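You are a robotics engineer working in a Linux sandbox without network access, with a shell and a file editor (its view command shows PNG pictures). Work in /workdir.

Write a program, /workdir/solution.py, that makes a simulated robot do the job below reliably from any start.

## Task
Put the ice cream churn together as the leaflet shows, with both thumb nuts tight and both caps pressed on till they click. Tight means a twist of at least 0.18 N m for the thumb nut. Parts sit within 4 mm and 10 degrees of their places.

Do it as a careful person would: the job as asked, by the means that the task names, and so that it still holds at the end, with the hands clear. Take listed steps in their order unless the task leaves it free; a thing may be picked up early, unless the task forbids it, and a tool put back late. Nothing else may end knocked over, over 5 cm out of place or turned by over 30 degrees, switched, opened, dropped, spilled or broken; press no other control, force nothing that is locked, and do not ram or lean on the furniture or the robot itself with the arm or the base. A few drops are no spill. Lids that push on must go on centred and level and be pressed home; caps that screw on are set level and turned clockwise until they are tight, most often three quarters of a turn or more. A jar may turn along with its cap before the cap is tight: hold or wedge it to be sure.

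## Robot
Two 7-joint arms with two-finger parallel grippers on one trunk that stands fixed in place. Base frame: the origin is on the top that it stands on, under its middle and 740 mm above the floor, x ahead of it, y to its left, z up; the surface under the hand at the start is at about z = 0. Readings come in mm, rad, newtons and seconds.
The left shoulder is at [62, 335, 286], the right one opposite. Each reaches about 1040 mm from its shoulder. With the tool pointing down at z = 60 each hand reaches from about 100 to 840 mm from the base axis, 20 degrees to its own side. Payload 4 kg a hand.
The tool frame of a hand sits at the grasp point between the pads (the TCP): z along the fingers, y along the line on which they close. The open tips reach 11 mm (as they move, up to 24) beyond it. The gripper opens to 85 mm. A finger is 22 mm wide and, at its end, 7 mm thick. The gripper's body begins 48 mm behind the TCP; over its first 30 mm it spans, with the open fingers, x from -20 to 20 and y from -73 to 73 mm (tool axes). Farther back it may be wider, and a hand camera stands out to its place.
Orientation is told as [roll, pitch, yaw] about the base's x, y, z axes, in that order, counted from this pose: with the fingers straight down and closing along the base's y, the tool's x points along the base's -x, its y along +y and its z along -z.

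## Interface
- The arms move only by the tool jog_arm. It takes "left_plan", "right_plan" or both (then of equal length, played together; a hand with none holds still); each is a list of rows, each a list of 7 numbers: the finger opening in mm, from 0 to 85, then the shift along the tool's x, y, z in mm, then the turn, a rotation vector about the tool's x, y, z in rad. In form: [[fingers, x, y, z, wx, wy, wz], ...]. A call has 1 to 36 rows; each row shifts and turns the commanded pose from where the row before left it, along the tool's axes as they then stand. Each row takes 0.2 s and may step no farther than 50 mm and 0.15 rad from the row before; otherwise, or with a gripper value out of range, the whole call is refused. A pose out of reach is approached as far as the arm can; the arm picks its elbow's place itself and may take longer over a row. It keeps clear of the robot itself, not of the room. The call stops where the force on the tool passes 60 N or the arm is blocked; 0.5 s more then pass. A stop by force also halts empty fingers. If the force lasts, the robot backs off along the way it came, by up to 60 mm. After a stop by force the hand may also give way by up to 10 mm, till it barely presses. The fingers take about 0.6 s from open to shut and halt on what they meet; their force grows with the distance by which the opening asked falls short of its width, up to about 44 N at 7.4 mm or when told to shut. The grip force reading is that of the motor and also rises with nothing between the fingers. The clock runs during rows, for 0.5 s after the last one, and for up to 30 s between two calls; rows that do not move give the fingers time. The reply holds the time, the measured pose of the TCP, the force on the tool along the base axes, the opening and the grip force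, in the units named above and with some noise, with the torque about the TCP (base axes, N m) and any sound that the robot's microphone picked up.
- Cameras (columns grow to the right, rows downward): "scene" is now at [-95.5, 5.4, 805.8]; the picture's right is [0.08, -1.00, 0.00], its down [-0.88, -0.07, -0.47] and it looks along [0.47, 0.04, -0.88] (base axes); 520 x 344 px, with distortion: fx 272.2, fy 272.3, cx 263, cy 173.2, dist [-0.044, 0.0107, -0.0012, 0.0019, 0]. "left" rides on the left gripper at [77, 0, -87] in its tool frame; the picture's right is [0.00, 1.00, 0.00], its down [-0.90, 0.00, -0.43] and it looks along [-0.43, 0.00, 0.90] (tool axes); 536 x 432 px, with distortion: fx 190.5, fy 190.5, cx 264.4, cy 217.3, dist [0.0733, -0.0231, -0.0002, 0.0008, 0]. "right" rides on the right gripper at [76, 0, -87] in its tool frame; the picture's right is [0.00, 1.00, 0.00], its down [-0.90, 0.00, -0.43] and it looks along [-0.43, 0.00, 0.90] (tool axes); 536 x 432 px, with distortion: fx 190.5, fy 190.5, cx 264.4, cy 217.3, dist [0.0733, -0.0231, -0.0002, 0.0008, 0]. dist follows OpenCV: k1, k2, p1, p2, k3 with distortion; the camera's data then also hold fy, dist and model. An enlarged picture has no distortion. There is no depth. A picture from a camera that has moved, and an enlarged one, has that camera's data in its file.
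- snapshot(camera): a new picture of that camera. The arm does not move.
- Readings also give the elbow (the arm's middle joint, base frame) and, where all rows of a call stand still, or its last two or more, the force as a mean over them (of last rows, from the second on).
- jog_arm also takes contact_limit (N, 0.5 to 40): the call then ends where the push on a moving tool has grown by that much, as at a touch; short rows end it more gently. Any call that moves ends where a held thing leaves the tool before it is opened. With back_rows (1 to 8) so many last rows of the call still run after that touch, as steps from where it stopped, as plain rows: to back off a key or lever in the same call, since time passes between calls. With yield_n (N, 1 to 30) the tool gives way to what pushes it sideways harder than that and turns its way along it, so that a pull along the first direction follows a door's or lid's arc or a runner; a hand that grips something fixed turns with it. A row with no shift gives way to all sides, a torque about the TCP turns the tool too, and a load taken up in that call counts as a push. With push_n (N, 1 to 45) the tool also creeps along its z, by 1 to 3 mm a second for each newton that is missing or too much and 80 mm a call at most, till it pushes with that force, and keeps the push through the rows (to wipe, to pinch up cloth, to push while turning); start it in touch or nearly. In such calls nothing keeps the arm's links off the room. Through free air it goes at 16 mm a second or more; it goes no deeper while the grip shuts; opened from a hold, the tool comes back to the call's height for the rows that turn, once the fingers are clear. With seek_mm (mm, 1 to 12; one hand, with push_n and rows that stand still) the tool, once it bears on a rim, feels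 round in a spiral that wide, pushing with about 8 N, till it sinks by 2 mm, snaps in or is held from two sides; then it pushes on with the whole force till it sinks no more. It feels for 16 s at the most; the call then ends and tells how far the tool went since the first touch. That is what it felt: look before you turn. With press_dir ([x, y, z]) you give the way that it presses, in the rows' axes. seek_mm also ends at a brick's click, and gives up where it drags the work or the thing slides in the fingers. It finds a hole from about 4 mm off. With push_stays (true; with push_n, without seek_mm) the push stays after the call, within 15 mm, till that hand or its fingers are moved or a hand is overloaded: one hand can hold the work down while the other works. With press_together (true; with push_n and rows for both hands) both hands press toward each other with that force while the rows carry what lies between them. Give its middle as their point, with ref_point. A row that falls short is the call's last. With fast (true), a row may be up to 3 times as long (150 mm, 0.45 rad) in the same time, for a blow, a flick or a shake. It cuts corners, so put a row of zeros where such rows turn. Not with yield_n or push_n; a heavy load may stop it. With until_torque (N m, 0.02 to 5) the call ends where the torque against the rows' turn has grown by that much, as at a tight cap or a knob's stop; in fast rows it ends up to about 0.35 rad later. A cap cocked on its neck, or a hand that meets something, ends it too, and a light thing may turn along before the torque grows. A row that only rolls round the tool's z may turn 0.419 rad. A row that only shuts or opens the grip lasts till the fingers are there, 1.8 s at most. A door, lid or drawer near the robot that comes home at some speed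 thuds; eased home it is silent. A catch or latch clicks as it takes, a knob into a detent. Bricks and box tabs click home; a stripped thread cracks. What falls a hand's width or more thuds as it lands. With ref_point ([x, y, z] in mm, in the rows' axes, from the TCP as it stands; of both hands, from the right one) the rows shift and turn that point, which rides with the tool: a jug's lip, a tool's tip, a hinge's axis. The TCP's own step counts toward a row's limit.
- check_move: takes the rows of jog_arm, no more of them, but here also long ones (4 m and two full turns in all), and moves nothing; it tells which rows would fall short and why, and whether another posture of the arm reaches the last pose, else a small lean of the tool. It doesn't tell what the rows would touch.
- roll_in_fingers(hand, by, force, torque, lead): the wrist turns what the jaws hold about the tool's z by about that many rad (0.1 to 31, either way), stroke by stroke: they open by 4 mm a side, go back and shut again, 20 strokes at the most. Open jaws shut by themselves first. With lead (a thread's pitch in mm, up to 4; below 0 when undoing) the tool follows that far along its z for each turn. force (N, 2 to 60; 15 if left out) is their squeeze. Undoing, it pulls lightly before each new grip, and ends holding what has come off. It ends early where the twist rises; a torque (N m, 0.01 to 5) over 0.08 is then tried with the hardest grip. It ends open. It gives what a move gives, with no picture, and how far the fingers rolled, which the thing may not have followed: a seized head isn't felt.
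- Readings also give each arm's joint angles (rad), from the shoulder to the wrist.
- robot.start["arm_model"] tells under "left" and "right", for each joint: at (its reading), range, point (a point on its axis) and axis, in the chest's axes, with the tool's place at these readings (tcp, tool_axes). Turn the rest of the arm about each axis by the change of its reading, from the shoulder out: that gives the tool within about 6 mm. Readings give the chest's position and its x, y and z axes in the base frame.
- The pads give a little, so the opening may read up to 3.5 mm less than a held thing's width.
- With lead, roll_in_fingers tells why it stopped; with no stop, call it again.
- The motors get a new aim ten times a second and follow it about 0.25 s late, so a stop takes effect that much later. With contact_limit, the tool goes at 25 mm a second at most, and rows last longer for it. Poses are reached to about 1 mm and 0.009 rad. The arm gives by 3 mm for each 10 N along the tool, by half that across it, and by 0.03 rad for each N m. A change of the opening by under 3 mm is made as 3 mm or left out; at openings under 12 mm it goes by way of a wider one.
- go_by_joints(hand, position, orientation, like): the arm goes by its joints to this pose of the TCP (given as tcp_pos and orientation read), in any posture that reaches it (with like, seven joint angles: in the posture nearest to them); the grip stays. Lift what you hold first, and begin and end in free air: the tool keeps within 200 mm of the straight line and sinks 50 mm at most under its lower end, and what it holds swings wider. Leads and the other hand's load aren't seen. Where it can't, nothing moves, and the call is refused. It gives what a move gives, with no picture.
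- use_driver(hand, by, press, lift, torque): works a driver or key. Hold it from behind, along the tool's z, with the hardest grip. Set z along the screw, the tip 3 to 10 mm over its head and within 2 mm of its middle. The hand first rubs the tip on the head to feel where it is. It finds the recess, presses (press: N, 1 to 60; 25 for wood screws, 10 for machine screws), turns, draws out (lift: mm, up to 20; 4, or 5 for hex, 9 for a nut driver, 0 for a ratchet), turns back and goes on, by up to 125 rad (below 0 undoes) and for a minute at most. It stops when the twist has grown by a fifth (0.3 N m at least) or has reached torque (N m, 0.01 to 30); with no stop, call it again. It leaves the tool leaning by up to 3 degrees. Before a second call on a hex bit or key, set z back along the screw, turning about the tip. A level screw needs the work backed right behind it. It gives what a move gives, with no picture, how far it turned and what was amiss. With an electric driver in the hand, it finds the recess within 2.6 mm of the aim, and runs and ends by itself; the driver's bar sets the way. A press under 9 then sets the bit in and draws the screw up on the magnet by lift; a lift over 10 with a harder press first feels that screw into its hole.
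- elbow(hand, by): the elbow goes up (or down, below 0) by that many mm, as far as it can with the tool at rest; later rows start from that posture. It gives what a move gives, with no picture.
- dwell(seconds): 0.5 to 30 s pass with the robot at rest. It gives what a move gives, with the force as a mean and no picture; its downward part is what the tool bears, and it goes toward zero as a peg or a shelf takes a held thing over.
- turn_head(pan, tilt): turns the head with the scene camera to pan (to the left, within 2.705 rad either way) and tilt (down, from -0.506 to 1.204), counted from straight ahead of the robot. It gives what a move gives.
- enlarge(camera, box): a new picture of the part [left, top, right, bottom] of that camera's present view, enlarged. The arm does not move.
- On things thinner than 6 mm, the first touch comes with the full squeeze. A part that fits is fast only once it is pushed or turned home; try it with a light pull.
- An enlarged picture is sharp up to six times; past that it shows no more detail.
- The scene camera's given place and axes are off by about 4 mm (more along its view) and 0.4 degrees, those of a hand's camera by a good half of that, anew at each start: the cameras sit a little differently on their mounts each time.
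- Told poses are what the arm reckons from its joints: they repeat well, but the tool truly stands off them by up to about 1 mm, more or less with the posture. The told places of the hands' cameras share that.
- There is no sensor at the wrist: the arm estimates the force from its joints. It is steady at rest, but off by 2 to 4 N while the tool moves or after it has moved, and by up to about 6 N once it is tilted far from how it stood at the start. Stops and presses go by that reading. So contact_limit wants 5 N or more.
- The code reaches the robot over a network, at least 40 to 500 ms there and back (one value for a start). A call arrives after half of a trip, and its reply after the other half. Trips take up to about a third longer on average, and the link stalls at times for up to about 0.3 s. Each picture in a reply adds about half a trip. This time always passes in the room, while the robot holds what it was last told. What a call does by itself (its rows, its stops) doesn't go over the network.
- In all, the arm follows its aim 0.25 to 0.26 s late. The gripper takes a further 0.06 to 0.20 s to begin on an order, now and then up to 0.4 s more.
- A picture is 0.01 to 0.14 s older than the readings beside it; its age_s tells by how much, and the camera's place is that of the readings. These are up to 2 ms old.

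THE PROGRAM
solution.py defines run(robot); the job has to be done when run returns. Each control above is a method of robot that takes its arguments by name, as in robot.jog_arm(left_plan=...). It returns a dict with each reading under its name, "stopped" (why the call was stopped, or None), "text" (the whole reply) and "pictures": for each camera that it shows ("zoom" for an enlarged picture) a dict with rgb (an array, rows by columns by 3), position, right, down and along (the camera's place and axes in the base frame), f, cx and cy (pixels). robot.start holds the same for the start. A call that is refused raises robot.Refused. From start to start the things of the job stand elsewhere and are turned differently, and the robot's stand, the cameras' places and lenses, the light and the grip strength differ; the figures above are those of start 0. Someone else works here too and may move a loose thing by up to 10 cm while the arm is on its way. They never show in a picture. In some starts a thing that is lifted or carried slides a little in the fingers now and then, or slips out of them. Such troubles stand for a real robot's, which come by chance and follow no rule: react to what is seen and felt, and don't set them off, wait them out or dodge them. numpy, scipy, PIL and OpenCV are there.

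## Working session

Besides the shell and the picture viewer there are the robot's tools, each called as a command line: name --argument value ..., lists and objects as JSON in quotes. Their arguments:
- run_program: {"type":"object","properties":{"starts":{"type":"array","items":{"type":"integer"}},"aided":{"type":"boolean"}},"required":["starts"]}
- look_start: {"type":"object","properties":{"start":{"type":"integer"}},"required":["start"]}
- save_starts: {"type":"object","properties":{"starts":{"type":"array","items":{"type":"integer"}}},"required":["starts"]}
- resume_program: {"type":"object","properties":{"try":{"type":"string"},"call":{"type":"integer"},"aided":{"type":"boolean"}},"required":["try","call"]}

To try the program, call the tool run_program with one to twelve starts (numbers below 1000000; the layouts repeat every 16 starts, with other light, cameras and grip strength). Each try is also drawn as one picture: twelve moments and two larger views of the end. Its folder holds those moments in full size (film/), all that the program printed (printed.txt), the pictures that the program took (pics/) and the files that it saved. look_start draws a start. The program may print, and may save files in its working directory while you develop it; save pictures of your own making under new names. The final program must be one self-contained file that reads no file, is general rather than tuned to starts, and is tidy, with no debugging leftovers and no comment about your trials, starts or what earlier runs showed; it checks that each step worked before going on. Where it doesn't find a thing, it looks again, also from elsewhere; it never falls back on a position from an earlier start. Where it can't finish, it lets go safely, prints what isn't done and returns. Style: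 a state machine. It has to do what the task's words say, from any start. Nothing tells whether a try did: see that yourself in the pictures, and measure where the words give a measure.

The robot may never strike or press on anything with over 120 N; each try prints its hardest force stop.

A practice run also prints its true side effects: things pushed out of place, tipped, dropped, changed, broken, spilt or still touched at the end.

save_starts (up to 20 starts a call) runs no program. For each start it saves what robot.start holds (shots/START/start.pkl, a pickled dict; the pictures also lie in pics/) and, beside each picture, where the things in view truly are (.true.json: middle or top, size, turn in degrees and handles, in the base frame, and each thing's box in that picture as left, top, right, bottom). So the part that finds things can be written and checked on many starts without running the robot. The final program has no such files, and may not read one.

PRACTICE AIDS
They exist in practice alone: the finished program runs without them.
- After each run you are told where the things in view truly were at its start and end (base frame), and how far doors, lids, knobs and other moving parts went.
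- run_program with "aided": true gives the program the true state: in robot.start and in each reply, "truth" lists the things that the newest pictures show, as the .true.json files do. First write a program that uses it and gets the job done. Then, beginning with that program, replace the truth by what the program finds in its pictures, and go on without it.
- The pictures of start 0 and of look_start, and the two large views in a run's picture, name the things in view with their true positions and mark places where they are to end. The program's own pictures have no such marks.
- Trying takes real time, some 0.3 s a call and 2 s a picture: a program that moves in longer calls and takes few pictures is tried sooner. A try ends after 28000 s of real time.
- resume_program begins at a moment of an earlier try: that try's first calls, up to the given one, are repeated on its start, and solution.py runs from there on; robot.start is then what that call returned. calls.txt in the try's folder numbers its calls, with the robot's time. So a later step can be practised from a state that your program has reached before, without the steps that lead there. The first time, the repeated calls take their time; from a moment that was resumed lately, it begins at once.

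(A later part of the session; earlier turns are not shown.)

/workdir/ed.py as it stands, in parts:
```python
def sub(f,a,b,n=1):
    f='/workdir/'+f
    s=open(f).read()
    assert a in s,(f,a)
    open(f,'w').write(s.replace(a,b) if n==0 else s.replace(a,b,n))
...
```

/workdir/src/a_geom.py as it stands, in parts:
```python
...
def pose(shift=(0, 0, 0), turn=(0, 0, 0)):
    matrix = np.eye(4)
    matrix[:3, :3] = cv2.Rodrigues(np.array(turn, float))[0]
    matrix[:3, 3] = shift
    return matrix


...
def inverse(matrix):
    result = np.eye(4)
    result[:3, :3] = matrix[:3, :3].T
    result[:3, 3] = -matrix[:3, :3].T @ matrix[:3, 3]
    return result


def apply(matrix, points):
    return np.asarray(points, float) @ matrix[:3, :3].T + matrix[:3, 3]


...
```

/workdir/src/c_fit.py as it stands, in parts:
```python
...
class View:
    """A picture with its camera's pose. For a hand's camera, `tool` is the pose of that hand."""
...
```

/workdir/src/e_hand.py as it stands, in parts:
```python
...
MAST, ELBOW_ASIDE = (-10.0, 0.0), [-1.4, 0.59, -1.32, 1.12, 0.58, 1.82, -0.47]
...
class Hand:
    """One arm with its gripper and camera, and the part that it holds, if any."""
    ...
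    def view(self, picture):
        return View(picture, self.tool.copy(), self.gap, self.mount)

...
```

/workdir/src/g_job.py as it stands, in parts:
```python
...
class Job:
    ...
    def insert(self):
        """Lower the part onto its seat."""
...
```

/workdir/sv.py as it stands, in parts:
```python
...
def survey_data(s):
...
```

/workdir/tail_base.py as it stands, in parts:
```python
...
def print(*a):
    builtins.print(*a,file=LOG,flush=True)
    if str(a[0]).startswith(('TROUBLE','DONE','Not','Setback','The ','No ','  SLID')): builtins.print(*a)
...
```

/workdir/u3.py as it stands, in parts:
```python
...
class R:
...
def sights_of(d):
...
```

```bash
cd /workdir && cat src/g_job.py
```

```text
# ---------------------------------------------------------------------------------- the job

class Step:
    """One part to be fitted.

    It goes onto the point `mouth` of its support and sinks `depth` from there until it rests.
    Its seat is the same after a turn by `period`. `marks` are the points of the support that
    are looked at to find the mouth.
    """

    def __init__(self, kind, support, mouth, depth, period, marks=None):
        self.kind, self.support, self.mouth, self.depth = kind, support, np.array(mouth, float), depth
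        self.period, self.marks = period, np.array(marks or [mouth], float)


STUDS = [(STUD_OFFSET, 0, STUD_TOP), (-STUD_OFFSET, 0, STUD_TOP)]
BLADES = [(BLADE_OFFSET, 0, BLADE_TOP), (-BLADE_OFFSET, 0, BLADE_TOP)]
TANG, PIN = (0, 0, SHAFT_TOP), (PIN_OFFSET, 0, PIN_TOP)
STEPS = [
    Step(CAN, TUB, (0, 0, 33), 33 - TUB_FLOOR, np.pi, STUDS),
    Step(DASHER, CAN, (0, 0, SOCKET_TOP), 23, np.pi),
    Step(SCRAPER, DASHER, BLADES[0], BLADE_TOP - BAR_TOP, np.pi),
    Step(SCRAPER, DASHER, BLADES[1], BLADE_TOP - BAR_TOP, np.pi),
    Step(LID, DASHER, TANG, 71, ROUND),
    Step(BRIDGE, TUB, (0, 0, STUD_TOP), STUD_TOP - EAR_TOP, np.pi, STUDS),
    Step(COLLAR, DASHER, TANG, 34, ROUND),
    Step(NUT, TUB, STUDS[0], 14 - THREAD_LENGTH, ROUND),
    Step(NUT, TUB, STUDS[1], 14 - THREAD_LENGTH, ROUND),
    Step(CRANK, DASHER, TANG, 26, np.pi),
    Step(SHAFT_CAP, DASHER, TANG, 10, ROUND),
    Step(GRIP, CRANK, PIN, PIN_TOP - CRANK_TOP, ROUND),
    Step(GRIP_CAP, CRANK, PIN, 9, ROUND),
]
LEANS = (0.0, 0.2, -0.2, 0.4, -0.4, 0.6, -0.6)
LEAN_EFFORT, GOOD_FIT, MOST_SETBACKS = 10.0, 0.35, 12
RETRY_SHIFTS = [(0, 0, 0), (0, 0, 0)] + [size * heading(k * np.pi / 2 + size) for size in (1.5, 3) for k in range(4)]


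class Plan:
    """One way to take a part, and then either the turn of its seat or a spot to set it down on."""

    def __init__(self, effort, hand, part, hold, grasp, turn=None, spot=None):
        self.effort, self.hand, self.part, self.hold, self.grasp = effort, hand, part, hold, grasp
        self.turn, self.spot = turn, spot


class Job:
    """The state machine. Each state is a method that returns the next one."""

    def __init__(self, robot):
        self.robot, self.hands = robot, {}
        for name in ("left", "right"):
            self.hands[name] = Hand(robot, name, self.hands)
        self.fixtures = [(0, 0, 57, 110), (*MAST, 44, TALL)]
        self.fixtures += [(*hand.shoulder[:2], 56, TALL) for hand in self.hands.values()]
        self.parts, self.ground, self.steps = [], [], list(STEPS)
        self.hand = self.plan = self.missing = None
        self.setbacks = self.tries = self.presses = 0

    def run(self):
        state = self.clear_view
        while state:
            try:
                state = state()
            except (Trouble, self.robot.Refused) as trouble:
                print(f"Setback: {trouble}.")
                self.setbacks += 1
                state = self.recover if self.setbacks <= MOST_SETBACKS else self.give_up

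    # What is known

    @property
    def step(self):
        return self.steps[0]

    def the(self, kind):
        return next(part for part in self.parts if part.kind is kind)

    def discs(self, *left_out):
        held = [hand.load for hand in self.hands.values()]
        return np.concatenate([self.fixtures] + [part.discs() for part in self.parts
                                                 if part not in left_out and part not in held])

    def screens(self, part):
        """The fitted parts that may hide this one."""
        return [(other.kind.shape, other.place) for other in self.parts
                if other is not part and other.fitted and part.fitted]

    def seat(self):
        """Where the part of this step is to come to rest."""
        step, support = self.step, self.the(self.step.support)
        yaw = yaw_of((self.the(TUB) if step.support is CAN else support).place)
        return upright(*(apply(support.place, step.mouth) - UP * step.depth), yaw)

    # Measuring

    def locate(self, hand, part, extent, marks=None):
        """Measure a part that lies within `extent` mm of where it was. Returns whether it is there."""
        kind, screens = part.kind, self.screens(part)
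        if hand.load:
            screens.append((hand.load.kind.shape, hand.load_place()))
        if marks is None:
            views = [hand.close_up(apply(part.place, kind.corners), extent + 4)]
        else:
            views = [hand.close_up(apply(part.place, [mark, mark - 26 * UP]), extent + 16) for mark in marks]
        swing = 0 if kind.period == ROUND else min(0.012 * extent, 0.3)
        place = level_search(kind.shape, views, part.place, extent, swing, screens)
        sway = 0.012 if part.fitted and kind in (DASHER, CRANK) else 1e-4
        spread = (1, 1, 0.1, sway, sway, 1e-4 if kind.period == ROUND else 0.03)
        place, share = settle_on_edges(kind.shape, views, place, spread, screens)
        self.log("locate", part, place, share, views, screens)
        if share >= GOOD_FIT:
            part.place = place
        return share >= GOOD_FIT

    def measure_load(self, hand):
        """Measure how the part lies in the fingers. Returns how far from where it was thought to be.

        The first look, while the part still stands where it was measured, shows how far its
        edges mislead. Later looks are corrected by as much.
        """
        kind, place = hand.load.kind, hand.load_place()
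        view = hand.close_up(apply(place, kind.corners), 8)
        pivot = hand.tool @ pose((0, 0, fingertip(kind.width) - kind.depth / 2))
        spread = np.array([1, 0.3, 1, 0.004, 0.03, 0.02 if kind in (BRIDGE, CRANK) else 0.003])
        seeming = place if hand.misreading is None else place @ hand.misreading
        found, share = settle_on_edges(kind.shape, [view], seeming, spread, pivot=pivot)
        if hand.misreading is None:
            standing, _ = settle_on_edges(kind.shape, [view], place, spread * (1, 1, 0.03, 1, 0.3, 1), pivot=pivot)
            hand.misreading = inverse(standing) @ found
        else:
            slid = slide_search(kind.shape, view, seeming, pivot)
            slid, slid_share = settle_on_edges(kind.shape, [view], slid, spread, pivot=pivot)
            if slid_share > 1.25 * share + 0.03:
                print("  SLID", kind.name, share, slid_share, (slid - seeming)[:3, 3])
                found, share = slid, slid_share
        found = found @ inverse(hand.misreading)
        self.log("held", hand.load, found, share, [view], (), place)
        hand.in_hand = inverse(hand.tool) @ found
        return np.linalg.norm(found[:3, 3] - place[:3, 3])

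    def calibrate(self, hand):
        """Find how the hand's camera truly sits, by viewing the tub's ears from four sides."""
        tub, views, marks = self.the(TUB), [], []
        for twist in np.array([2.2, 0.75, -0.75, -2.2]) * (1 if hand.polar(hand.aim)[3] > 0 else -1):
            station = hand.within_reach(np.r_[hand.polar(tub.place)[:2], 290, twist, 0])
            hand.travel(hand.from_polar(station), self.discs())
            for x in (STUD_OFFSET, -STUD_OFFSET):
                view = hand.close_up(apply(tub.place, [(x, 0, EAR_TOP), (x, 0, STUD_TOP)]), 30)
                place = level_search(TUB.shape, [view], tub.place, 12)
                views.append(view)
                marks.append((view, (x, 0, EAR_TOP), view.project(apply(place, (x, 0, EAR_TOP)))))

        def model(values, view):
            return (tub.place @ upright(values[0], values[1], 0, values[2]),
                    view.camera @ pose(values[3:6], values[6:]))

        def misses(values):
            pixels = [view.pixels(apply(inverse(model(values, view)[1]) @ model(values, view)[0], point)) - pixel
                      for view, point, pixel in marks]
            return np.r_[np.ravel(pixels) / 3, values / spread]

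        spread = np.array([10, 10, 0.05, 3, 3, 3, 0.005, 0.005, 0.005])
        start = least_squares(misses, np.zeros(9), x_scale=spread, loss="soft_l1").x
        values, share = adjust(TUB.shape, views, model, spread, start=start)
        print("calibrated", hand.name, start.round(3), values.round(3), share)
        if share < 0.5:
            self.missing = tub
            raise Trouble("the tub's ears were not seen clearly")
        tub.place = model(values, views[0])[0]
        hand.mount, hand.calibrated = hand.mount @ pose(values[3:6], values[6:]), True

    # Planning

    @staticmethod
    def hover(grasp, kind):
        """The tool's pose over a grasp from which the part is measured."""
        return raised(grasp, max(kind.depth + 38, 85 - kind.tips))

    def easiest_grasp(self, hand, part, place, hold):
        """(effort, grasp) of the easiest turn of a hold on the part at this place."""
        hull, discs = gripper_hull(part.kind.opening), self.discs(part)
        ways = []
        for turned in turns_of(place, part.kind.period):
            grasp = turned @ hold
            missed = sum(other is hand and apart(tool, grasp) < 30 and angle_between(tool, grasp) < 0.5
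                         for other, tool in part.misses)
            ways.append((hand.effort([grasp, self.hover(grasp, part.kind)], hull, discs) + 4 * missed, grasp))
        return min(ways, key=lambda way: way[0])

    def easiest_turn(self, hand, hold):
        """(effort, turn) of the easiest turn of the seat with this hold."""
        step, seat, discs = self.step, self.seat(), self.discs()
        entered = np.hypot(*(discs[:, :2] - seat[:2, 3]).T) < discs[:, 2] - 10
        discs = discs[(discs[:, 3] > seat[2, 3] + step.kind.tips + 3) & ~entered]
        lift, hull = max(step.depth, TUB_RIM - seat[2, 3]) + 40, gripper_hull(step.kind.opening)
        ways = [(hand.effort([seat @ turn @ hold, raised(seat @ turn @ hold, lift)], hull, discs), turn)
                for turn in turns_of(np.eye(4), step.period)]
        return min(ways, key=lambda way: way[0])

    def direct_plan(self, part, place, leans):
        """The easiest way to take the part from a place straight to its seat."""
        best = Plan(np.inf, *[None] * 4)
        for lean in leans:
            if LEAN_EFFORT * abs(lean) > best.effort:
                break
            for hand in self.hands.values():
                for hold in part.kind.holds(lean):
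                    taking, grasp = self.easiest_grasp(hand, part, place, hold)
                    fitting, turn = self.easiest_turn(hand, hold) if taking < np.inf else (np.inf, None)
                    effort = taking + fitting + LEAN_EFFORT * abs(lean) + 0.5 * (hand is not self.hand)
                    if effort < best.effort:
                        best = Plan(effort, hand, part, hold, grasp, turn=turn)
        return best

    def free_spots(self, part):
        """Points among the places where parts were found that have room all round, roomiest first."""
        outline = cv2.convexHull(np.array(self.ground, np.float32))
        low, high = outline.min((0, 1)), outline.max((0, 1))
        points = np.array([(x, y, 0) for x in np.arange(low[0], high[0], 30) for y in np.arange(low[1], high[1], 30)
                           if cv2.pointPolygonTest(outline, (float(x), float(y)), False) >= 0])
        room = level_gaps(points, self.discs(part)).min(1) - np.linalg.norm(part.kind.hull, axis=1).max()
        return points[np.argsort(-room)[:(room > 20).sum()]]

    def relay_plan(self, part):
        """The easiest way to move the part to a spot from which it can go straight to its seat."""
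        spots, best = [], Plan(np.inf, *[None] * 4)
        for point in self.free_spots(part):
            if len(spots) < 16 and all(np.linalg.norm(point - spot[:3, 3]) > 50 for _, spot in spots):
                for yaw in np.arange(0, part.kind.period - 0.01, np.pi / 3):
                    spots.append((self.direct_plan(part, upright(*point, yaw), (0,)).effort, upright(*point, yaw)))
                spots = [spot for spot in spots if spot[0] < np.inf]
        for lean in LEANS:
            for hand in self.hands.values():
                for hold in part.kind.holds(lean):
                    taking, grasp = self.easiest_grasp(hand, part, part.place, hold)
                    for onward, spot in spots:
                        effort = taking + onward + LEAN_EFFORT * abs(lean)
                        if effort < best.effort:
                            setting, tool = self.easiest_grasp(hand, part, spot, hold)
                            if effort + setting < best.effort:
                                best = Plan(effort + setting, hand, part, hold, grasp, spot=tool @ inverse(hold))
        return best

    def over(self, place):
        """The held part's pose above a place from which it can go straight down."""
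        hull = apply(place @ inverse(self.hand.in_hand), self.hand.hull())
        return raised(place, max(self.step.depth + 10, 10 - headroom(hull, self.discs(), 1)))

    def viewpoint(self, hand, base, support, marks):
        """A pose of the tool near the base from which its camera sees the marks past the held part."""
        hull, discs, screens = hand.hull(), self.discs(), self.screens(support)
        facing, options = hand.polar(base)[0] + hand.polar(base)[3], []
        for height in (0, 35, 70):
            for forward in (-80, -60, -40, -20, 0, 30):
                for sideways in (-85, -55, -35, 0, 35, 55, 85):
                    shift = forward * -heading(facing) + sideways * heading(facing + np.pi / 2) + height * UP
                    tool = shifted(base, shift)
                    edges = Edges(support.kind.shape, support.place,
                                  View(hand.lens.picture, tool, hand.gap + 2, hand.mount),
                                  screens + [(hand.load.kind.shape, tool @ hand.in_hand)], margin=3)
                    blur = max(edges.blur_at(support.place, mark, 31) for mark in marks)
                    options.append((blur + np.linalg.norm(shift) / 1000, shift))
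        free = (shifted(base, shift) for _, shift in sorted(options, key=lambda option: option[0])
                if hand.effort([shifted(base, share * shift) for share in (1, 0.7, 0.35)], hull, discs) < 15)
        return next((tool for tool in islice(free, 12) if hand.checked_route(tool, discs, [base])), base)

    def take_over(self, hand):
        """Let this hand work and the other one rest."""
        for other in self.hands.values():
            if other is not hand:
                other.park(self.discs())
        self.hand = hand
        hand.get_ready(self.discs())

    def is_feasible(self, plan):
        """Ask the robot whether the arm gets from the rest of the way to the part and on to its goal."""
        hand, kind = plan.hand, plan.part.kind
        goal = (self.seat() @ plan.turn if plan.spot is None else plan.spot) @ plan.hold
        hover, over = self.hover(plan.grasp, kind), raised(goal, max(TUB_RIM - goal[2, 3], 0) + 60)
        carrying = next(hand.routes(over, self.discs(plan.part), start=hover), None)
        return carrying and hand.checked_route(hover, self.discs(), [plan.grasp] * 3 + carrying + [goal] * 3)

    # States

    def clear_view(self):
        """Take both hands up and aside."""
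        for hand in self.hands.values():
            hand.follow(hand.straight(at_height(hand.aim, hand.rest[2, 3])))
            hand.set_posture(ELBOW_ASIDE)
            hand.parked = True
        return self.survey

    def prepare(self):
        """Measure both hands' cameras while the tub's ears are still bare."""
        for hand in self.hands.values():
            if not hand.calibrated:
                self.take_over(hand)
                self.calibrate(hand)
        return self.choose

    def choose(self):
        """Choose the part, the hand and the hold for the next step."""
        if not self.steps:
            return self.finish
        kind = self.step.kind
        parts = [part for part in self.parts if part.kind is kind and not part.fitted]
        leans = LEANS[:1] if kind in (CAN, SCRAPER, NUT) else LEANS
        plans = [self.direct_plan(part, part.place, leans) for part in parts]
        if kind is not DASHER and min(plan.effort for plan in plans) > 16:
            plans += [self.relay_plan(part) for part in parts]
        self.plan = min(plans, key=lambda plan: plan.effort)
        if self.plan.effort == np.inf:
            print(f"No hand can take the {kind.name}.")
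            return self.give_up
        self.log_plan()
        self.take_over(self.plan.hand)
        return self.approach

    def approach(self):
        """Go over the part and measure where it lies now."""
        hand, part, grasp = self.hand, self.plan.part, self.plan.grasp
        part.misses.append((hand, grasp))
        hand.opening, before = part.kind.opening, part.place
        if not self.is_feasible(self.plan):
            print("The plan is vetoed")
            return self.choose
        hand.travel(self.hover(grasp, part.kind), self.discs())
        if not self.locate(hand, part, 15):
            self.missing = part
            part.misses.pop()
            return self.search
        if apart(before, part.place) > 3 or angle_between(before, part.place) > 0.1:
            part.misses.pop()
            return self.choose
        return self.take

    def take(self):
        """Go down, look once more, close the fingers and lift the part."""
        hand, part, hold, kind = self.hand, self.plan.part, self.plan.hold, self.plan.part.kind
        turn = min(turns_of(np.eye(4), kind.period),
                   key=lambda turn: angle_between(part.place @ turn @ hold, self.plan.grasp))
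        ready = raised(part.place @ turn @ hold, kind.depth + 12)
        if hand.follow(hand.straight(ready, 5), contact_limit=8) or not self.locate(hand, part, 3):
            self.missing = part
            raise Trouble(f"the {kind.name} is no longer where it was")
        grasp = part.place @ turn @ hold
        hand.go_exactly(raised(grasp, kind.depth + 8), (0, 0, 20), 0.5)
        if hand.lower(grasp[2, 3], 4, 7) and hand.tool[2, 3] > grasp[2, 3] + 2.5:
            raise Trouble(f"the fingers met something at the {kind.name}")
        hand.set_fingers(0)
        print("gap", hand.gap, "force", hand.force, "tool", (hand.tool - grasp)[:3, 3])
        hand.load, hand.misreading = part, None
        hand.in_hand = between_pads(inverse(hand.tool) @ part.place @ turn, hold)
        if not hand.grips():
            hand.load, self.missing = None, part
            hand.set_fingers(kind.opening)
            raise Trouble(f"the fingers did not close on the {kind.name}")
        self.measure_load(hand)
        hand.go(raised(hand.aim, 50), 8)
        part.misses.pop()
        return self.carry if self.plan.spot is None else self.set_down

    def set_down(self):
        """Put the held part on the planned spot of the table."""
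        hand, spot = self.hand, self.plan.spot
        hand.travel(raised(spot, 60) @ inverse(hand.in_hand), self.discs())
        self.measure_load(hand)
        hand.go(raised(spot, 20) @ inverse(hand.in_hand), 10)
        hand.lower(hand.tool[2, 3] - hand.load_place()[2, 3] - 4, 2, 7)
        hand.load.place = upright(*hand.load_place()[:2, 3], 0, yaw_of(hand.load_place()))
        hand.let_go()
        return self.choose

    def carry(self):
        """Bring the part near its seat and measure the seat."""
        hand, step = self.hand, self.step
        support = self.the(step.support)
        base = raised(self.over(self.seat() @ self.plan.turn), 10) @ inverse(hand.in_hand)
        hand.travel(self.viewpoint(hand, base, support, step.marks), self.discs())
        if not self.locate(hand, support, 6, None if step.kind in (DASHER, SCRAPER) else step.marks):
            self.missing = support
            raise Trouble(f"the {support.kind.name} is not where it was")
        self.measure_load(hand)
        return self.insert

    def insert(self):
        """Lower the part onto its seat."""
        hand, step, part = self.hand, self.step, self.plan.part
        seat = shifted(self.seat() @ self.plan.turn, RETRY_SHIFTS[self.tries])
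        over, entry = self.over(seat), raised(seat, step.depth + 10)
        hand.go(raised(over, 10) @ inverse(hand.in_hand))
        hand.bring(over)
        if over[2, 3] > entry[2, 3] + 5:
            if hand.lower(hand.tool[2, 3] + entry[2, 3] - over[2, 3] + 4, 5, 8):
                return self.retry
            hand.bring(entry)
        if self.measure_load(hand) > 0.5:
            hand.bring(entry)
        for limit in (6, 11):
            touched = hand.lower(hand.tool[2, 3] + seat[2, 3] - hand.load_place()[2, 3] - 8, 2, limit)
            hand.follow([hand.aim] * 2)
            if hand.lowest() > seat[2, 3] + 3:
                self.measure_load(hand)
            print("  down", bool(touched), "off seat", (hand.load_place() - seat)[:3, 3].round(1), "force", hand.force)
            if seat[2, 3] - 6.5 < hand.lowest() < seat[2, 3] + 3:
                part.place, part.fitted = self.seat() @ self.plan.turn, True
                return self.screw if step.kind is NUT else self.release
        return self.retry

    def retry(self):
        """Lift a part that did not go in, to measure again."""
        print(f"The {self.step.kind.name} did not go in.")
        self.tries += 1
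        self.hand.rise(self.discs())
        return self.carry if self.tries < len(RETRY_SHIFTS) else self.give_up

    def release(self):
        self.hand.let_go()
        return self.press if self.step.kind in (SHAFT_CAP, GRIP_CAP) else self.inspect

    def screw(self):
        """Run the nut down its thread and tighten it."""
        hand, nut = self.hand, self.plan.part
        start, hand.load, rolled = nut.place, None, 0.0
        full = THREAD_LENGTH / THREAD_PITCH * 2 * np.pi

        def roll(by, force, torque):
            nut.place = raised(start, -THREAD_LENGTH * min(rolled / full, 1))
            hand.go(shifted(hand.aim, (nut.place @ self.plan.hold - hand.aim)[:3, 3]))
            return hand.roll(by, force, torque)

        hand.set_fingers(NUT.opening)
        while rolled < 1.3 * full:
            turned, hard = roll(15.0, 20, 0.25)
            rolled += max(turned, 1.0)
            print("  roll", turned, hard)
            if hard:
                break
        for _ in range(2):
            print("  tighten", roll(2.0, 60, 0.33))
        hand.go(raised(hand.aim, NUT.depth + 38), 10)
        return self.inspect

    def press(self):
        """Press the caps with shut fingers, harder each time, until each has been heard to click."""
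        caps = [part for part in self.parts if part.fitted and part.kind in (SHAFT_CAP, GRIP_CAP)]
        if self.hand.caps_home >= len(caps):
            return self.inspect
        if self.presses >= 6:
            return self.give_up
        earlier = len(caps) == 2 and (self.hand.caps_home == 0 or self.presses % 2)
        cap, self.presses = self.the(SHAFT_CAP) if earlier else self.plan.part, self.presses + 1
        top, hull, discs = apply(cap.place, UP * cap.kind.height), gripper_hull(0), self.discs()
        slant = pose(top, 0.07 * (cap.kind is GRIP_CAP) * self.the(CRANK).place[:3, 1])
        ways = [(hand.effort([raised(tool, 10), raised(tool, 40)], hull, discs) + 3 * (hand is not self.hand)
                 + 0.2 * angle_between(tool, hand.aim), hand, tool) for hand in self.hands.values()
                for tool in (slant @ tool_pose(UP * fingertip(0), k * ROUND) for k in range(24))]
        _, hand, tool = min(ways, key=lambda way: way[0])
        self.take_over(hand)
        hand.opening, before = 0.0, hand.caps_home
        hand.travel(raised(tool, 40), discs)
        for force in (14, 24, 34, 45, 45):
            if hand.caps_home <= before:
                hand.go_exactly(raised(tool, 6), (0, 0, 20), 0.5)
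                hand.lower(tool[2, 3] - 8, 2, 6)
                hand.follow([hand.aim] * 10, push_n=force, push_stays=True)
                print("  press", cap.kind.name, force, hand.force, (hand.tool - tool)[:3, 3], hand.caps_home)
                hand.aim = hand.tool.copy()
                hand.go(raised(tool, 10), 2)
        hand.go(raised(tool, 40))
        return self.press

    def inspect(self):
        """See that the part sits where it should."""
        hand, part = self.hand, self.plan.part
        hand.set_fingers(max(hand.opening, 30))
        view, screens = hand.close_up(apply(part.place, part.kind.corners), 10), self.screens(part)
        place = level_search(part.kind.shape, [view], part.place, 3, 0, screens)
        place, share = settle_on_edges(part.kind.shape, [view], place, (0.7, 0.7, 1.5, 0.015, 0.015, 0.01), screens)
        self.log("seated", part, place, share, [view], screens)
        self.steps.pop(0)
        self.tries = self.presses = 0
        return self.choose

    def recover(self):
        """Get clear after a setback and work out how to go on."""
        hand = self.hand
        if hand is None:
            return self.survey
        if hand.load and not hand.grips():
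            self.missing, hand.load.place, hand.load = hand.load, hand.load_place(), None
        hand.rise(self.discs())
        if self.missing:
            return self.search
        if hand.load:
            hand.get_ready(self.discs())
            return self.carry if self.plan.spot is None else self.set_down
        return self.prepare

    def give_up(self):
        """Put down what is held and say what is not done."""
        print("Not done: " + ", ".join(step.kind.name for step in self.steps) + ".")
        self.steps = []

    def finish(self):
        for hand in self.hands.values():
            hand.park(self.discs())
        print("The churn is put together.")
```

```bash
cd /workdir && cat tail_dev.py tail_x.py sv.py u3.py dev.py plan_test.py ed.py mont.py
```

```text
import pickle, re, builtins
LOG=open('log.txt','w')
def print(*a):
    builtins.print(*a,file=LOG,flush=True)
    if str(a[0]).startswith(('TROUBLE','DONE','Not','Setback','The ','No ','  SLID')): builtins.print(*a)
np.set_printoptions(precision=2, suppress=True, linewidth=200)
NAMES={'churn tub':TUB,'cream can':CAN,'dasher shaft':DASHER,'wooden scraper':SCRAPER,'can lid':LID,'bridge bar':BRIDGE,'bearing collar':COLLAR,'thumb nut':NUT,'crank arm':CRANK,'shaft cap':SHAFT_CAP,'crank grip':GRIP,'grip cap':GRIP_CAP}
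def brief(text):
    return ' | '.join(l for l in text.split('\n') if not re.match(r'(left_|right_|clock|chest|head pan|(left|right) joints allow)',l))
def true_place(t):
    p=upright(*t['centre'][:2],t['foot_top_z'][0],np.radians(t['yaw']))
    return p@upright(-31.5,0) if t['name']=='crank arm' else p
def add_truth(job,truth):
    for t in truth:
        if t['name'] in NAMES:
            if not any(p.kind is NAMES[t['name']] and apart(p.place,true_place(t))<20 for p in job.parts):
                job.parts.append(Part(NAMES[t['name']],true_place(t))); job.ground.append(t['centre'][:2])
        elif not getattr(job,'leaf',0):
            job.leaf=1
            job.fixtures+=leaflet_discs(upright(*t['centre'][:2],0,np.radians(t['yaw'])))
def add_rack(job):
    job.fixtures+=rack_discs(job.the(DASHER).place[:3,3],(job.the(SCRAPER).place-job.the(DASHER).place)[:3,3])
    job.the(TUB).fitted=True
class Dev(Job):
    n=0
    records=[]
    def survey(self):
        add_truth(self,self.robot.start['truth'])
        for pan in (0,0.6,-0.6):
            self.robot.turn_head(pan=pan,tilt=1.1); self.robot.snapshot(camera='scene'); add_truth(self,self.robot.truth)
        self.robot.turn_head(pan=0,tilt=1.1)
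        for h in self.hands.values():
            h.snapshot(); add_truth(self,self.robot.truth)
        add_rack(self)
        if len(self.parts)<14:
            h=self.hands['left']; self.take_over(h)
            for st in ((1.2,330,420,2.5,0),(0.5,330,420,2.5,0),(-0.5,330,420,2.5,0)):
                h.travel(h.from_polar(st),self.discs()); h.snapshot(); add_truth(self,self.robot.truth)
        print('parts',len(self.parts),'leaflet',getattr(self,'leaf',0))
        return self.prepare
    def search(self):
        part,hand=self.missing,self.hand
        self.robot.dwell(seconds=1.5)
        name=[k for k,v in NAMES.items() if v is part.kind][0]
        for attempt in range(3):
            if attempt==1: hand.park(self.discs())
            self.robot.snapshot(camera=hand.name if attempt!=1 else 'scene')
            ts=[t for t in self.robot.truth if t['name']==name and not any(p is not part and p.kind is part.kind and apart(p.place,true_place(t))<10 for p in self.parts)]
            if ts: break
        print('Note: search',name,'last at',part.place[:3,3].round(),'->',[(t['centre'],t['yaw'],t['tilt'],t['foot_top_z']) for t in ts],'tub',self.the(TUB).place[:2,3].round(),'call',self.robot.calls)
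        self.missing=None
        if ts and ts[0]['tilt']<8 and not hand.load:
            part.place=true_place(ts[0])
            if apart(part.place,self.seat())<4 and abs(part.place[2,3]-self.seat()[2,3])<4:
                part.fitted=True
                self.steps.pop(0)
                return self.choose
            if part.place[2,3]<25: return self.prepare
        if not part.fitted and part.kind in (COLLAR,SCRAPER,LID,SHAFT_CAP,GRIP_CAP,NUT):
            print('Note: skipped',name)
            part.fitted=True; part.place=self.seat(); self.steps.pop(0)
            if part.kind is COLLAR: self.steps=[s for s in self.steps if s.kind is NUT]
            return self.choose
        return self.give_up
    def log_plan(self):
        p=self.plan
        print('PLAN',p.part.kind.name,p.hand.name,'effort %.1f'%p.effort,'polar',p.hand.polar(p.grasp),'spot',None if p.spot is None else p.spot[:2,3],'call',self.robot.calls,'t',self.robot.clock)
    def log(self,what,part,place,share,views,screens,before=None):
        before=part.place if before is None else before
        d=inverse(before)@place
        print(f'[{self.n}]',what,part.kind.name,round(float(share),2),'at',place[:3,3].round(1),round(np.degrees(yaw_of(place)),1),'moved',d[:3,3].round(1),np.degrees(turn_of(d)).round(1),self.truth_of(part,place))
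        for v in views:
            im=v.rgb[:,:,::-1].copy()
            for u,w in Edges(part.kind.shape,place,v,screens).pixels: cv2.circle(im,(int(u*16),int(w*16)),10,(0,255,0),-1,cv2.LINE_AA,4)
            cv2.putText(im,f'{self.n} {what} {share:.2f}',(4,16),0,.55,(0,255,255),2)
            cv2.imwrite(f'fit{self.n:03d}'+'b'*views.index(v)+'.jpg',im)
            self.records.append((self.n,what,part.kind.name,place,share,{k:x for k,x in v.__dict__.items() if k not in('blurred','picture')}))
        self.n+=1
    def truth_of(self,part,place):
        name=[k for k,v in NAMES.items() if v is part.kind][0]
        ts=[t for t in self.robot.truth if t['name']==name]
        if not ts: return ''
        t=min(ts,key=lambda t:apart(true_place(t),place))
        c=apply(place,(31.5 if part.kind is CRANK else 0,0,t['size'][2]/2))
        return f"| true-mine {np.round(t['centre']-c,1)} yaw {t['yaw']} tilt {t['tilt']} z {t['foot_top_z']}"
    def log_now(self):
        self.robot.snapshot(camera=self.hand.name)
        p=self.hand.tool@self.hand.in_hand if self.hand.load else self.part.place
        print('    now',self.part.kind.name,p[:3,3],self.truth_of(self.part,p),'call',self.robot.calls)
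class Proxy:
    def __init__(self,robot):
        self.robot,self.start,self.Refused,self.calls=robot,robot.start,robot.Refused,0
        self.truth=robot.start.get('truth',[]); self.clock=0
    def __getattr__(self,name):
        def f(**k):
            self.calls+=1
            r=getattr(self.robot,name)(**k)
            if r.get('pictures') and 'truth' in r: self.truth=r['truth']
            b=brief(r['text']); self.clock=r.get('clock',self.clock)
            if name=='check_move' and 'every row' not in b: print('    ?',b[:250])
            if name=='jog_arm' and len(k.get('left_plan',k.get('right_plan')))>14:
                n='left' if 'left_plan' in k else 'right'; q=np.array(r[n+'_joint angles'])
                if abs(q[2])>0.9: print('    posture',self.calls,n,q)
            if name in ('jog_arm','elbow','go_by_joints','roll_in_fingers') and b and 'changed by as much' not in b: print('    *',self.calls,b[:300])
            return r
        return f
def run(robot):
    job=Dev(Proxy(robot))
    try: job.run()
    except Trouble as e: print('TROUBLE',e)
    finally: pickle.dump(job.records,open('records.pkl','wb'))
def run(robot):
    P=Proxy(robot); job=Dev(P); out={'start':{k:v for k,v in robot.start.items() if k!='pictures'},'views':[],'truth':list(robot.start['truth'])}
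    job.clear_view()
    def rec(cam,tiles):
        r=robot.snapshot(camera=cam); pic=r['pictures'][cam]; out['truth']+=r['truth']
        H,W=pic['rgb'].shape[:2]; zs=[]
        for i in range(3 if tiles else 0):
            for j in range(3):
                if cam!='scene' and i==2: continue
                box=[int(max(0,j*W/3-4)),int(max(0,i*H/3-3)),int(min(W,(j+1)*W/3+4)),int(min(H,(i+1)*H/3+3))]
                zs.append((box,robot.enlarge(camera=cam,box=box)['pictures']['zoom']))
        out['views'].append(dict(cam=cam,pic=pic,zooms=zs,reply={k:v for k,v in r.items() if k!='pictures'}))
    for pan in (0,0.7,-0.7):
        robot.turn_head(pan=pan,tilt=1.1); rec('scene',True)
    robot.turn_head(pan=0,tilt=1.1)
    for n in ('left','right'): rec(n,True)
    pickle.dump(out,open('survey.pkl','wb'))
from dev import *
def survey_data(s):
    f=glob.glob(f'/workdir/runs/03[23]_start{s}/survey.pkl')[0]
    d=pickle.load(open(f,'rb'))
    ts=[]
    for t in d['truth']:
        if not any(o['name']==t['name'] and np.linalg.norm(np.subtract(o['centre'],t['centre']))<5 for o in ts): ts.append(t)
    d['things']=ts
    return d
from sv import *
import sys,time
class R:
    def __init__(s,d):
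        s.start=dict(d['start'],pictures={'left':d['views'][3]['pic'],'right':d['views'][4]['pic']}); s.start.update({k:v for k,v in d['views'][3]['reply'].items() if k!='arm_model'})
def zoomer(v,view):
    tiles=[View(z) for b,z in v['zooms']]
    def zoom(points,margin):
        pts=apply(inverse(view.camera),np.atleast_2d(points)); px=view.pixels(pts)
        box=frame_round(view,px,margin*view.focal[0]/max(pts[:,2].min(),50))
        H,W=view.rgb.shape[:2]; f=view.focal[0]*W/(box[2]-box[0]); f=min(f,tiles[0].focal[0]*1.3)
        n=pts[:,:2]/pts[:,2:]; c=(n.min(0)+n.max(0))/2
        pic={k:v['pic'][k] for k in('position','right','down','along')}; pic.update(f=f,cx=W/2-c[0]*f,cy=H/2-c[1]*f)
        U,V=np.meshgrid(np.arange(W),np.arange(H)); rays=np.stack([(U-pic['cx'])/f,(V-pic['cy'])/f,np.ones((H,W))],-1)
        rgb=sample(view.rgb,view.pixels(rays))
        for t in tiles:
            p=t.pixels(rays); m=t.covers(p,1)
            if m.any(): rgb[m]=sample(t.rgb,p)[m]
        pic['rgb']=rgb; zoomer.n+=1
        z=View(pic); z.tool,z.gap=view.tool,view.gap
        return z
    return zoom
zoomer.n=0
def sights_of(d):
    hands={}
    for n in('left','right'): hands[n]=Hand(R(d),n,hands)
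    views=[View(v['pic']) for v in d['views']]
    for v,n in zip(views[3:],('left','right')): v.tool,v.gap=hands[n].tool,hands[n].gap
    table=Table(views[:3])
    mast=[np.r_[(0,0,0)+60*BALL,(0,0,100)+50*BALL]]+[np.r_[(-10,0,z)+40*BALL,(-10,0,z+120)+40*BALL] for z in range(80,620,120)]
    bodies=mast+[b for h in hands.values() for b in h.bodies()]
    return table,[Sight(w,zoomer(v,w),table,bodies) for v,w in zip(d['views'],views)]
if __name__=='__main__':
  for s in range(32,48):
    d=survey_data(s); t0=time.time(); table,sights=sights_of(d); t1=time.time()
    sc,lf=find_leaflet([sights[k] for k in (0,3,4)],table)
    T={t['name']:t for t in d['things']}.get('leaflet')
    print(s,table.frame[:2,3].round(),round(np.degrees(yaw_of(table.frame)),1),table.half,'leaf %.2f'%sc,lf[:2,3].round(),round(np.degrees(yaw_of(lf))),T and (T['centre'][:2],T['yaw']),round(t1-t0,1),round(time.time()-t1,1))
    if s==38: cv2.imwrite('m.png',np.hstack([cv2.resize(x.view.rgb[:,:,::-1]*(0.4+0.6*x.robot_mask[...,None]),(500,380)) for x in (sights[0],sights[1],sights[3])]).astype(np.uint8))
import json,glob,os,pickle
import numpy as np, cv2
src=''.join(open(f).read() for f in sorted(glob.glob('/workdir/src/[a-y]_*.py')))
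exec(src)
def loadpic(f):
    f=f[:-4] if f.endswith('.png') else f
    p=json.load(open(f+'.json'))
    p={k:(np.array(v) if isinstance(v,list) else v) for k,v in p.items()}
    p['rgb']=cv2.imread(f+'.png')[:,:,::-1].copy()
    return p
def draw(shape,place,view,screens=(),k=1,im=None,col=(0,255,0)):
    if im is None: im=cv2.resize(view.rgb[:,:,::-1],None,fx=k,fy=k,interpolation=cv2.INTER_CUBIC)
    e=Edges(shape,place,view,screens)
    for u,v in e.pixels: cv2.circle(im,(int(((u+.5)*k-.5)*16),int(((v+.5)*k-.5)*16)),12,col,-1,cv2.LINE_AA,4)
    return im
from meas import sheet
np.set_printoptions(precision=3,suppress=True,linewidth=160)
def things(s):
    out=[]
    for c in ('scene','left','right'):
        for t in json.load(open(f'/workdir/shots/{s}/pics/000_{c}.true.json'))['things']:
            if not any(o['name']==t['name'] and o['centre']==t['centre'] for o in out): out.append(t)
    return out
def start_of(s): return pickle.load(open(f'/workdir/shots/{s}/start.pkl','rb'))
from dev import *
import sys,time
exec(open('tail_dev.py').read().split('class Dev')[0].replace('def print','def print_'))
class R:
    def __init__(s,k): s.start=start_of(k)
def setup(k):
    job=Job(R(k)); add_truth(job,things(k)); add_rack(job)
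    job.log_plan=lambda:0; job.take_over=lambda h:setattr(job,'hand',h)
    return job
if __name__=='__main__':
  for k in map(int,sys.argv[1:]) if sys.argv[1:] else range(16):
    job=setup(k); out=[]; t0=time.time()
    while job.steps:
        if not [p for p in job.parts if p.kind is job.step.kind and not p.fitted]: out.append(job.step.kind.name+':unseen'); job.steps.pop(0); continue
        st=job.choose(); p=job.plan
        if st.__name__=='give_up': out.append(job.step.kind.name+' NONE'); job.steps.pop(0); continue
        lean=p.hand.polar(p.grasp)[4]
        out.append(f"{p.part.kind.name[:7]}:{p.hand.name[0]}{p.effort:.0f}"+(f" lean{lean:.1f}" if abs(lean)>.01 else ''))
        if p.spot is not None: out[-1]+=f' RELAY{p.spot[:2,3].round()}'; p.part.place=p.spot; continue
        p.part.place,p.part.fitted=job.seat()@p.turn,True; job.steps.pop(0)
    print(k,' | '.join(out),round(time.time()-t0,1))
def sub(f,a,b,n=1):
    f='/workdir/'+f
    s=open(f).read()
    assert a in s,(f,a)
    open(f,'w').write(s.replace(a,b) if n==0 else s.replace(a,b,n))
def between(f,a,b,new):
    f='/workdir/'+f
    s=open(f).read(); i=s.index(a); j=s.index(b,i+1) if b else len(s)
    open(f,'w').write(s[:i]+new+s[j:])
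import sys,glob
from PIL import Image, ImageDraw
out=sys.argv[1]; cols=int(sys.argv[2]); files=sys.argv[3:]
ims=[Image.open(f).convert('RGB') for f in files]
w=max(i.width for i in ims); h=max(i.height for i in ims)
rows=(len(ims)+cols-1)//cols
W=Image.new('RGB',(w*cols,h*rows))
d=ImageDraw.Draw(W)
for k,i in enumerate(ims):
    W.paste(i,(w*(k%cols),h*(k//cols))); d.text((w*(k%cols)+2,h*(k//cols)+2),files[k].split('/')[-1][:-4],fill=(255,255,0))
W.save(out)
```

```bash
cd /workdir && python3 -c "
from sv import *
d=survey_data(38)
for v in d['views']: print(v['cam'], list(v['reply'].keys()), v['reply'].get('left_tcp_pos'), v['reply']['text'][:200])
for t in d['things']: print(t)
print(d['start'].keys())
print(d['start']['arm_model'])
"; nproc; cat runs/032_start38/calls.txt | head -20
```

```text
scene ['stopped', 'text', 'taken', 'truth'] None taken
scene ['stopped', 'text', 'taken', 'truth'] None taken
scene ['stopped', 'text', 'taken', 'truth'] None taken
left ['stopped', 'text', 'taken', 'truth'] None taken
right ['stopped', 'text', 'taken', 'truth'] None taken
{'name': 'churn tub', 'centre': [150.0, 134.0, 81.0], 'size': [226.0, 176.0, 162.0], 'yaw': 93.0, 'tilt': 0, 'foot_top_z': [0.0, 162.0]}
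{'name': 'cream can', 'centre': [-50.0, 134.0, 53.0], 'size': [100.0, 100.0, 106.0], 'yaw': 9.0, 'tilt': 0, 'foot_top_z': [0.0, 106.0]}
{'name': 'dasher shaft', 'centre': [115.0, -200.0, 83.0], 'size': [88.0, 12.0, 166.0], 'yaw': 90.0, 'tilt': 0, 'foot_top_z': [0.0, 167.0]}
{'name': 'can lid', 'centre': [333.0, 85.0, 13.0], 'size': [104.0, 104.0, 25.0], 'yaw': -110.0, 'tilt': 0, 'foot_top_z': [0.0, 25.0]}
{'name': 'wooden scraper', 'centre': [280.0, -200.0, 51.0], 'size': [22.0, 12.0, 57.0], 'yaw': 90.0, 'tilt': 0, 'foot_top_z': [22.0, 79.0]}
{'name': 'wooden scraper', 'centre': [220.0, -200.0, 51.0], 'size': [22.0, 12.0, 57.0], 'yaw': 90.0, 'tilt': 0, 'foot_top_z': [22.0, 79.0]}
{'name': 'bridge bar', 'centre': [83.0, 571.0, 5.0], 'size': [224.0, 42.0, 10.0], 'yaw': 86.0, 'tilt': 0, 'foot_top_z': [0.0, 10.0]}
{'name': 'bearing collar', 'centre': [206.0, 392.0, 4.0], 'size': [26.0, 26.0, 8.0], 'yaw': -129.0, 'tilt': 0, 'foot_top_z': [0.0, 8.0]}
{'name': 'crank arm', 'centre': [322.0, 609.0, 37.0], 'size': [89.0, 26.0, 74.0], 'yaw': 165.0, 'tilt': 0, 'foot_top_z': [0.0, 74.0]}
{'name': 'crank grip', 'centre': [270.0, 291.0, 25.0], 'size': [28.0, 28.0, 50.0], 'yaw': -132.0, 'tilt': 0, 'foot_top_z': [0.0, 50.0]}
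{'name': 'thumb nut', 'centre': [368.0, 403.0, 8.0], 'size': [26.0, 26.0, 16.0], 'yaw': 178.0, 'tilt': 0, 'foot_top_z': [0.0, 16.0]}
{'name': 'thumb nut', 'centre': [178.0, 464.0, 8.0], 'size': [26.0, 26.0, 16.0], 'yaw': 71.0, 'tilt': 0, 'foot_top_z': [0.0, 16.0]}
{'name': 'shaft cap', 'centre': [237.0, 561.0, 9.0], 'size': [22.0, 22.0, 18.0], 'yaw': -170.0, 'tilt': 0, 'foot_top_z': [0.0, 18.0]}
{'name': 'grip cap', 'centre': [221.0, 470.0, 8.0], 'size': [16.0, 16.0, 16.0], 'yaw': -96.0, 'tilt': 0, 'foot_top_z': [0.0, 16.0]}
dict_keys(['stopped', 'text', 'clock', 'left_tcp_pos', 'left_orientation', 'left_wrist_force', 'left_wrist_torque', 'left_finger_gap', 'left_gripper_force', 'left_joint angles', 'left_elbow', 'right_tcp_pos', 'right_orientation', 'right_wrist_force', 'right_wrist_torque', 'right_finger_gap', 'right_gripper_force', 'right_joint angles', 'right_elbow', 'chest position', 'chest axes', 'head pan, tilt', 'truth', 'arm_model'])
{'left': {'at': [-0.09076, 0.10786, 0.4126, 1.54915, -0.04328, 1.49313, -2.63737], 'range': [[-3.05433, 3.05433], [-2.19911, 2.19911], [-3.05433, 3.05433], [0.03491, 2.53073], [-3.05433, 3.05433], [-2.04204, 2.04204], [-3.05433, 3.05433]], 'point': [[60.0, 330.0, -128.3], [59.5, 335.4, 0.0], [81.5, 343.8, 209.2], [107.1, 340.2, 418.1], [292.1, 435.1, 401.7], [384.6, 486.0, 393.6], [384.8, 485.9, 226.1]], 'axis': [[0.0, 0.0, -1.0], [-0.0907, 0.9959, 0.0], [0.1072, 0.0098, 0.9942], [-0.4801, 0.8761, 0.0432], [0.8727, 0.4821, -0.0771], [-0.4835, 0.8753, 0.0], [0.0004, 0.0002, -1.0]], 'slides': [False, False, False, False, False, False, False], 'tcp': [384.8, 485.9, 84.1], 'tool_axes': [[-1.0, -0.0005, -0.0004], [-0.0005, 1.0, 0.0002], [0.0004, 0.0002, -1.0]]}, 'right': {'at': [0.89867, 0.46949, 0.00035, 1.261, -0.00035, 1.41058, 2.24327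], 'range': [[-3.05433, 3.05433], [-2.19911, 2.19911], [-3.05433, 3.05433], [0.03491, 2.53073], [-3.05433, 3.05433], [-2.04204, 2.04204], [-3.05433, 3.05433]], 'point': [[60.0, -330.0, -128.3], [64.2, -333.3, 0.0], [128.5, -262.8, 187.6], [182.7, -184.4, 375.3], [305.9, -19.4, 342.1], [370.9, 62.5, 325.3], [370.8, 62.7, 157.8]], 'axis': [[0.0, 0.0, 1.0], [-0.7825, 0.6226, 0.0], [-0.2817, -0.3541, -0.8918], [-0.7823, 0.6229, -0.0002], [-0.615, -0.7723, 0.159], [-0.7823, 0.6229, 0.0001], [-0.0002, -0.0004, 1.0]], 'slides': [False, False, False, False, False, False, False], 'tcp': [370.9, 62.8, 15.8], 'tool_axes': [[-1.0, -0.0001, -0.0002], [-0.0001, 1.0, 0.0004], [0.0002, 0.0004, -1.0]]}}
2
1 0.9 s jog_arm
2 8.2 s go_by_joints
3 9.6 s jog_arm
4 18.3 s go_by_joints
5 19.9 s turn_head
6 20.2 s snapshot
7 20.6 s enlarge
8 21.0 s enlarge
9 21.5 s enlarge
10 21.9 s enlarge
11 22.3 s enlarge
12 22.7 s enlarge
13 23.2 s enlarge
14 23.6 s enlarge
15 24.0 s enlarge
16 26.0 s turn_head
17 26.3 s snapshot
18 26.7 s enlarge
19 27.1 s enlarge
20 27.6 s enlarge
```

View /workdir/start0/pics/000_scene.png

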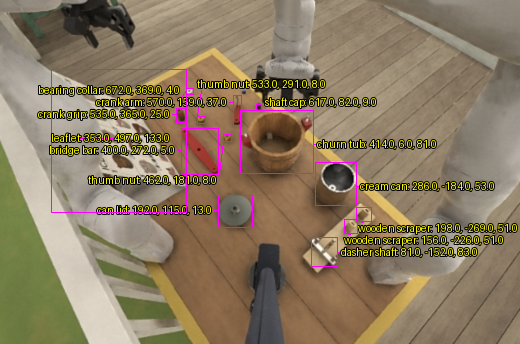

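```bash
cd /workdir && python3 - <<'E'
from ed import *
sub('u3.py',"""    for n in('left','right'): hands[n]=Hand(R(d),n,hands)
""","""    for n,v in zip(('left','right'),d['views'][3:]):
        h=hands[n]=Hand(R(d),n,hands); h.tool=h.rest.copy(); h.mount=inverse(h.tool)@View(v['pic']).camera
        m=d['start']['arm_model'][n]; T=np.eye(4)
        for q,a,p,ax in list(zip(ELBOW_ASIDE,m['at'],m['point'],m['axis']))[:3]: T=T@pose(p)@pose(turn=np.array(ax)*(q-a))@pose(np.negative(p))
        h.elbow=apply(T,m['point'][3])+d['start']['chest position']
""")
E
python3 - <<'E'
import os; os.chdir('/workdir')
import sys; sys.path.insert(0,'.')
from u3 import *
d=survey_data(38); table,sights=sights_of(d)
cv2.imwrite('m.png',np.vstack([np.hstack([cv2.resize(x.view.rgb[:,:,::-1]*(0.5+0.5*x.robot_mask[...,None]),(500,360)) for x in r]) for r in ((sights[0],sights[1]),(sights[2],sights[3]))]).astype(np.uint8))
E
```

```text
(no output)
```

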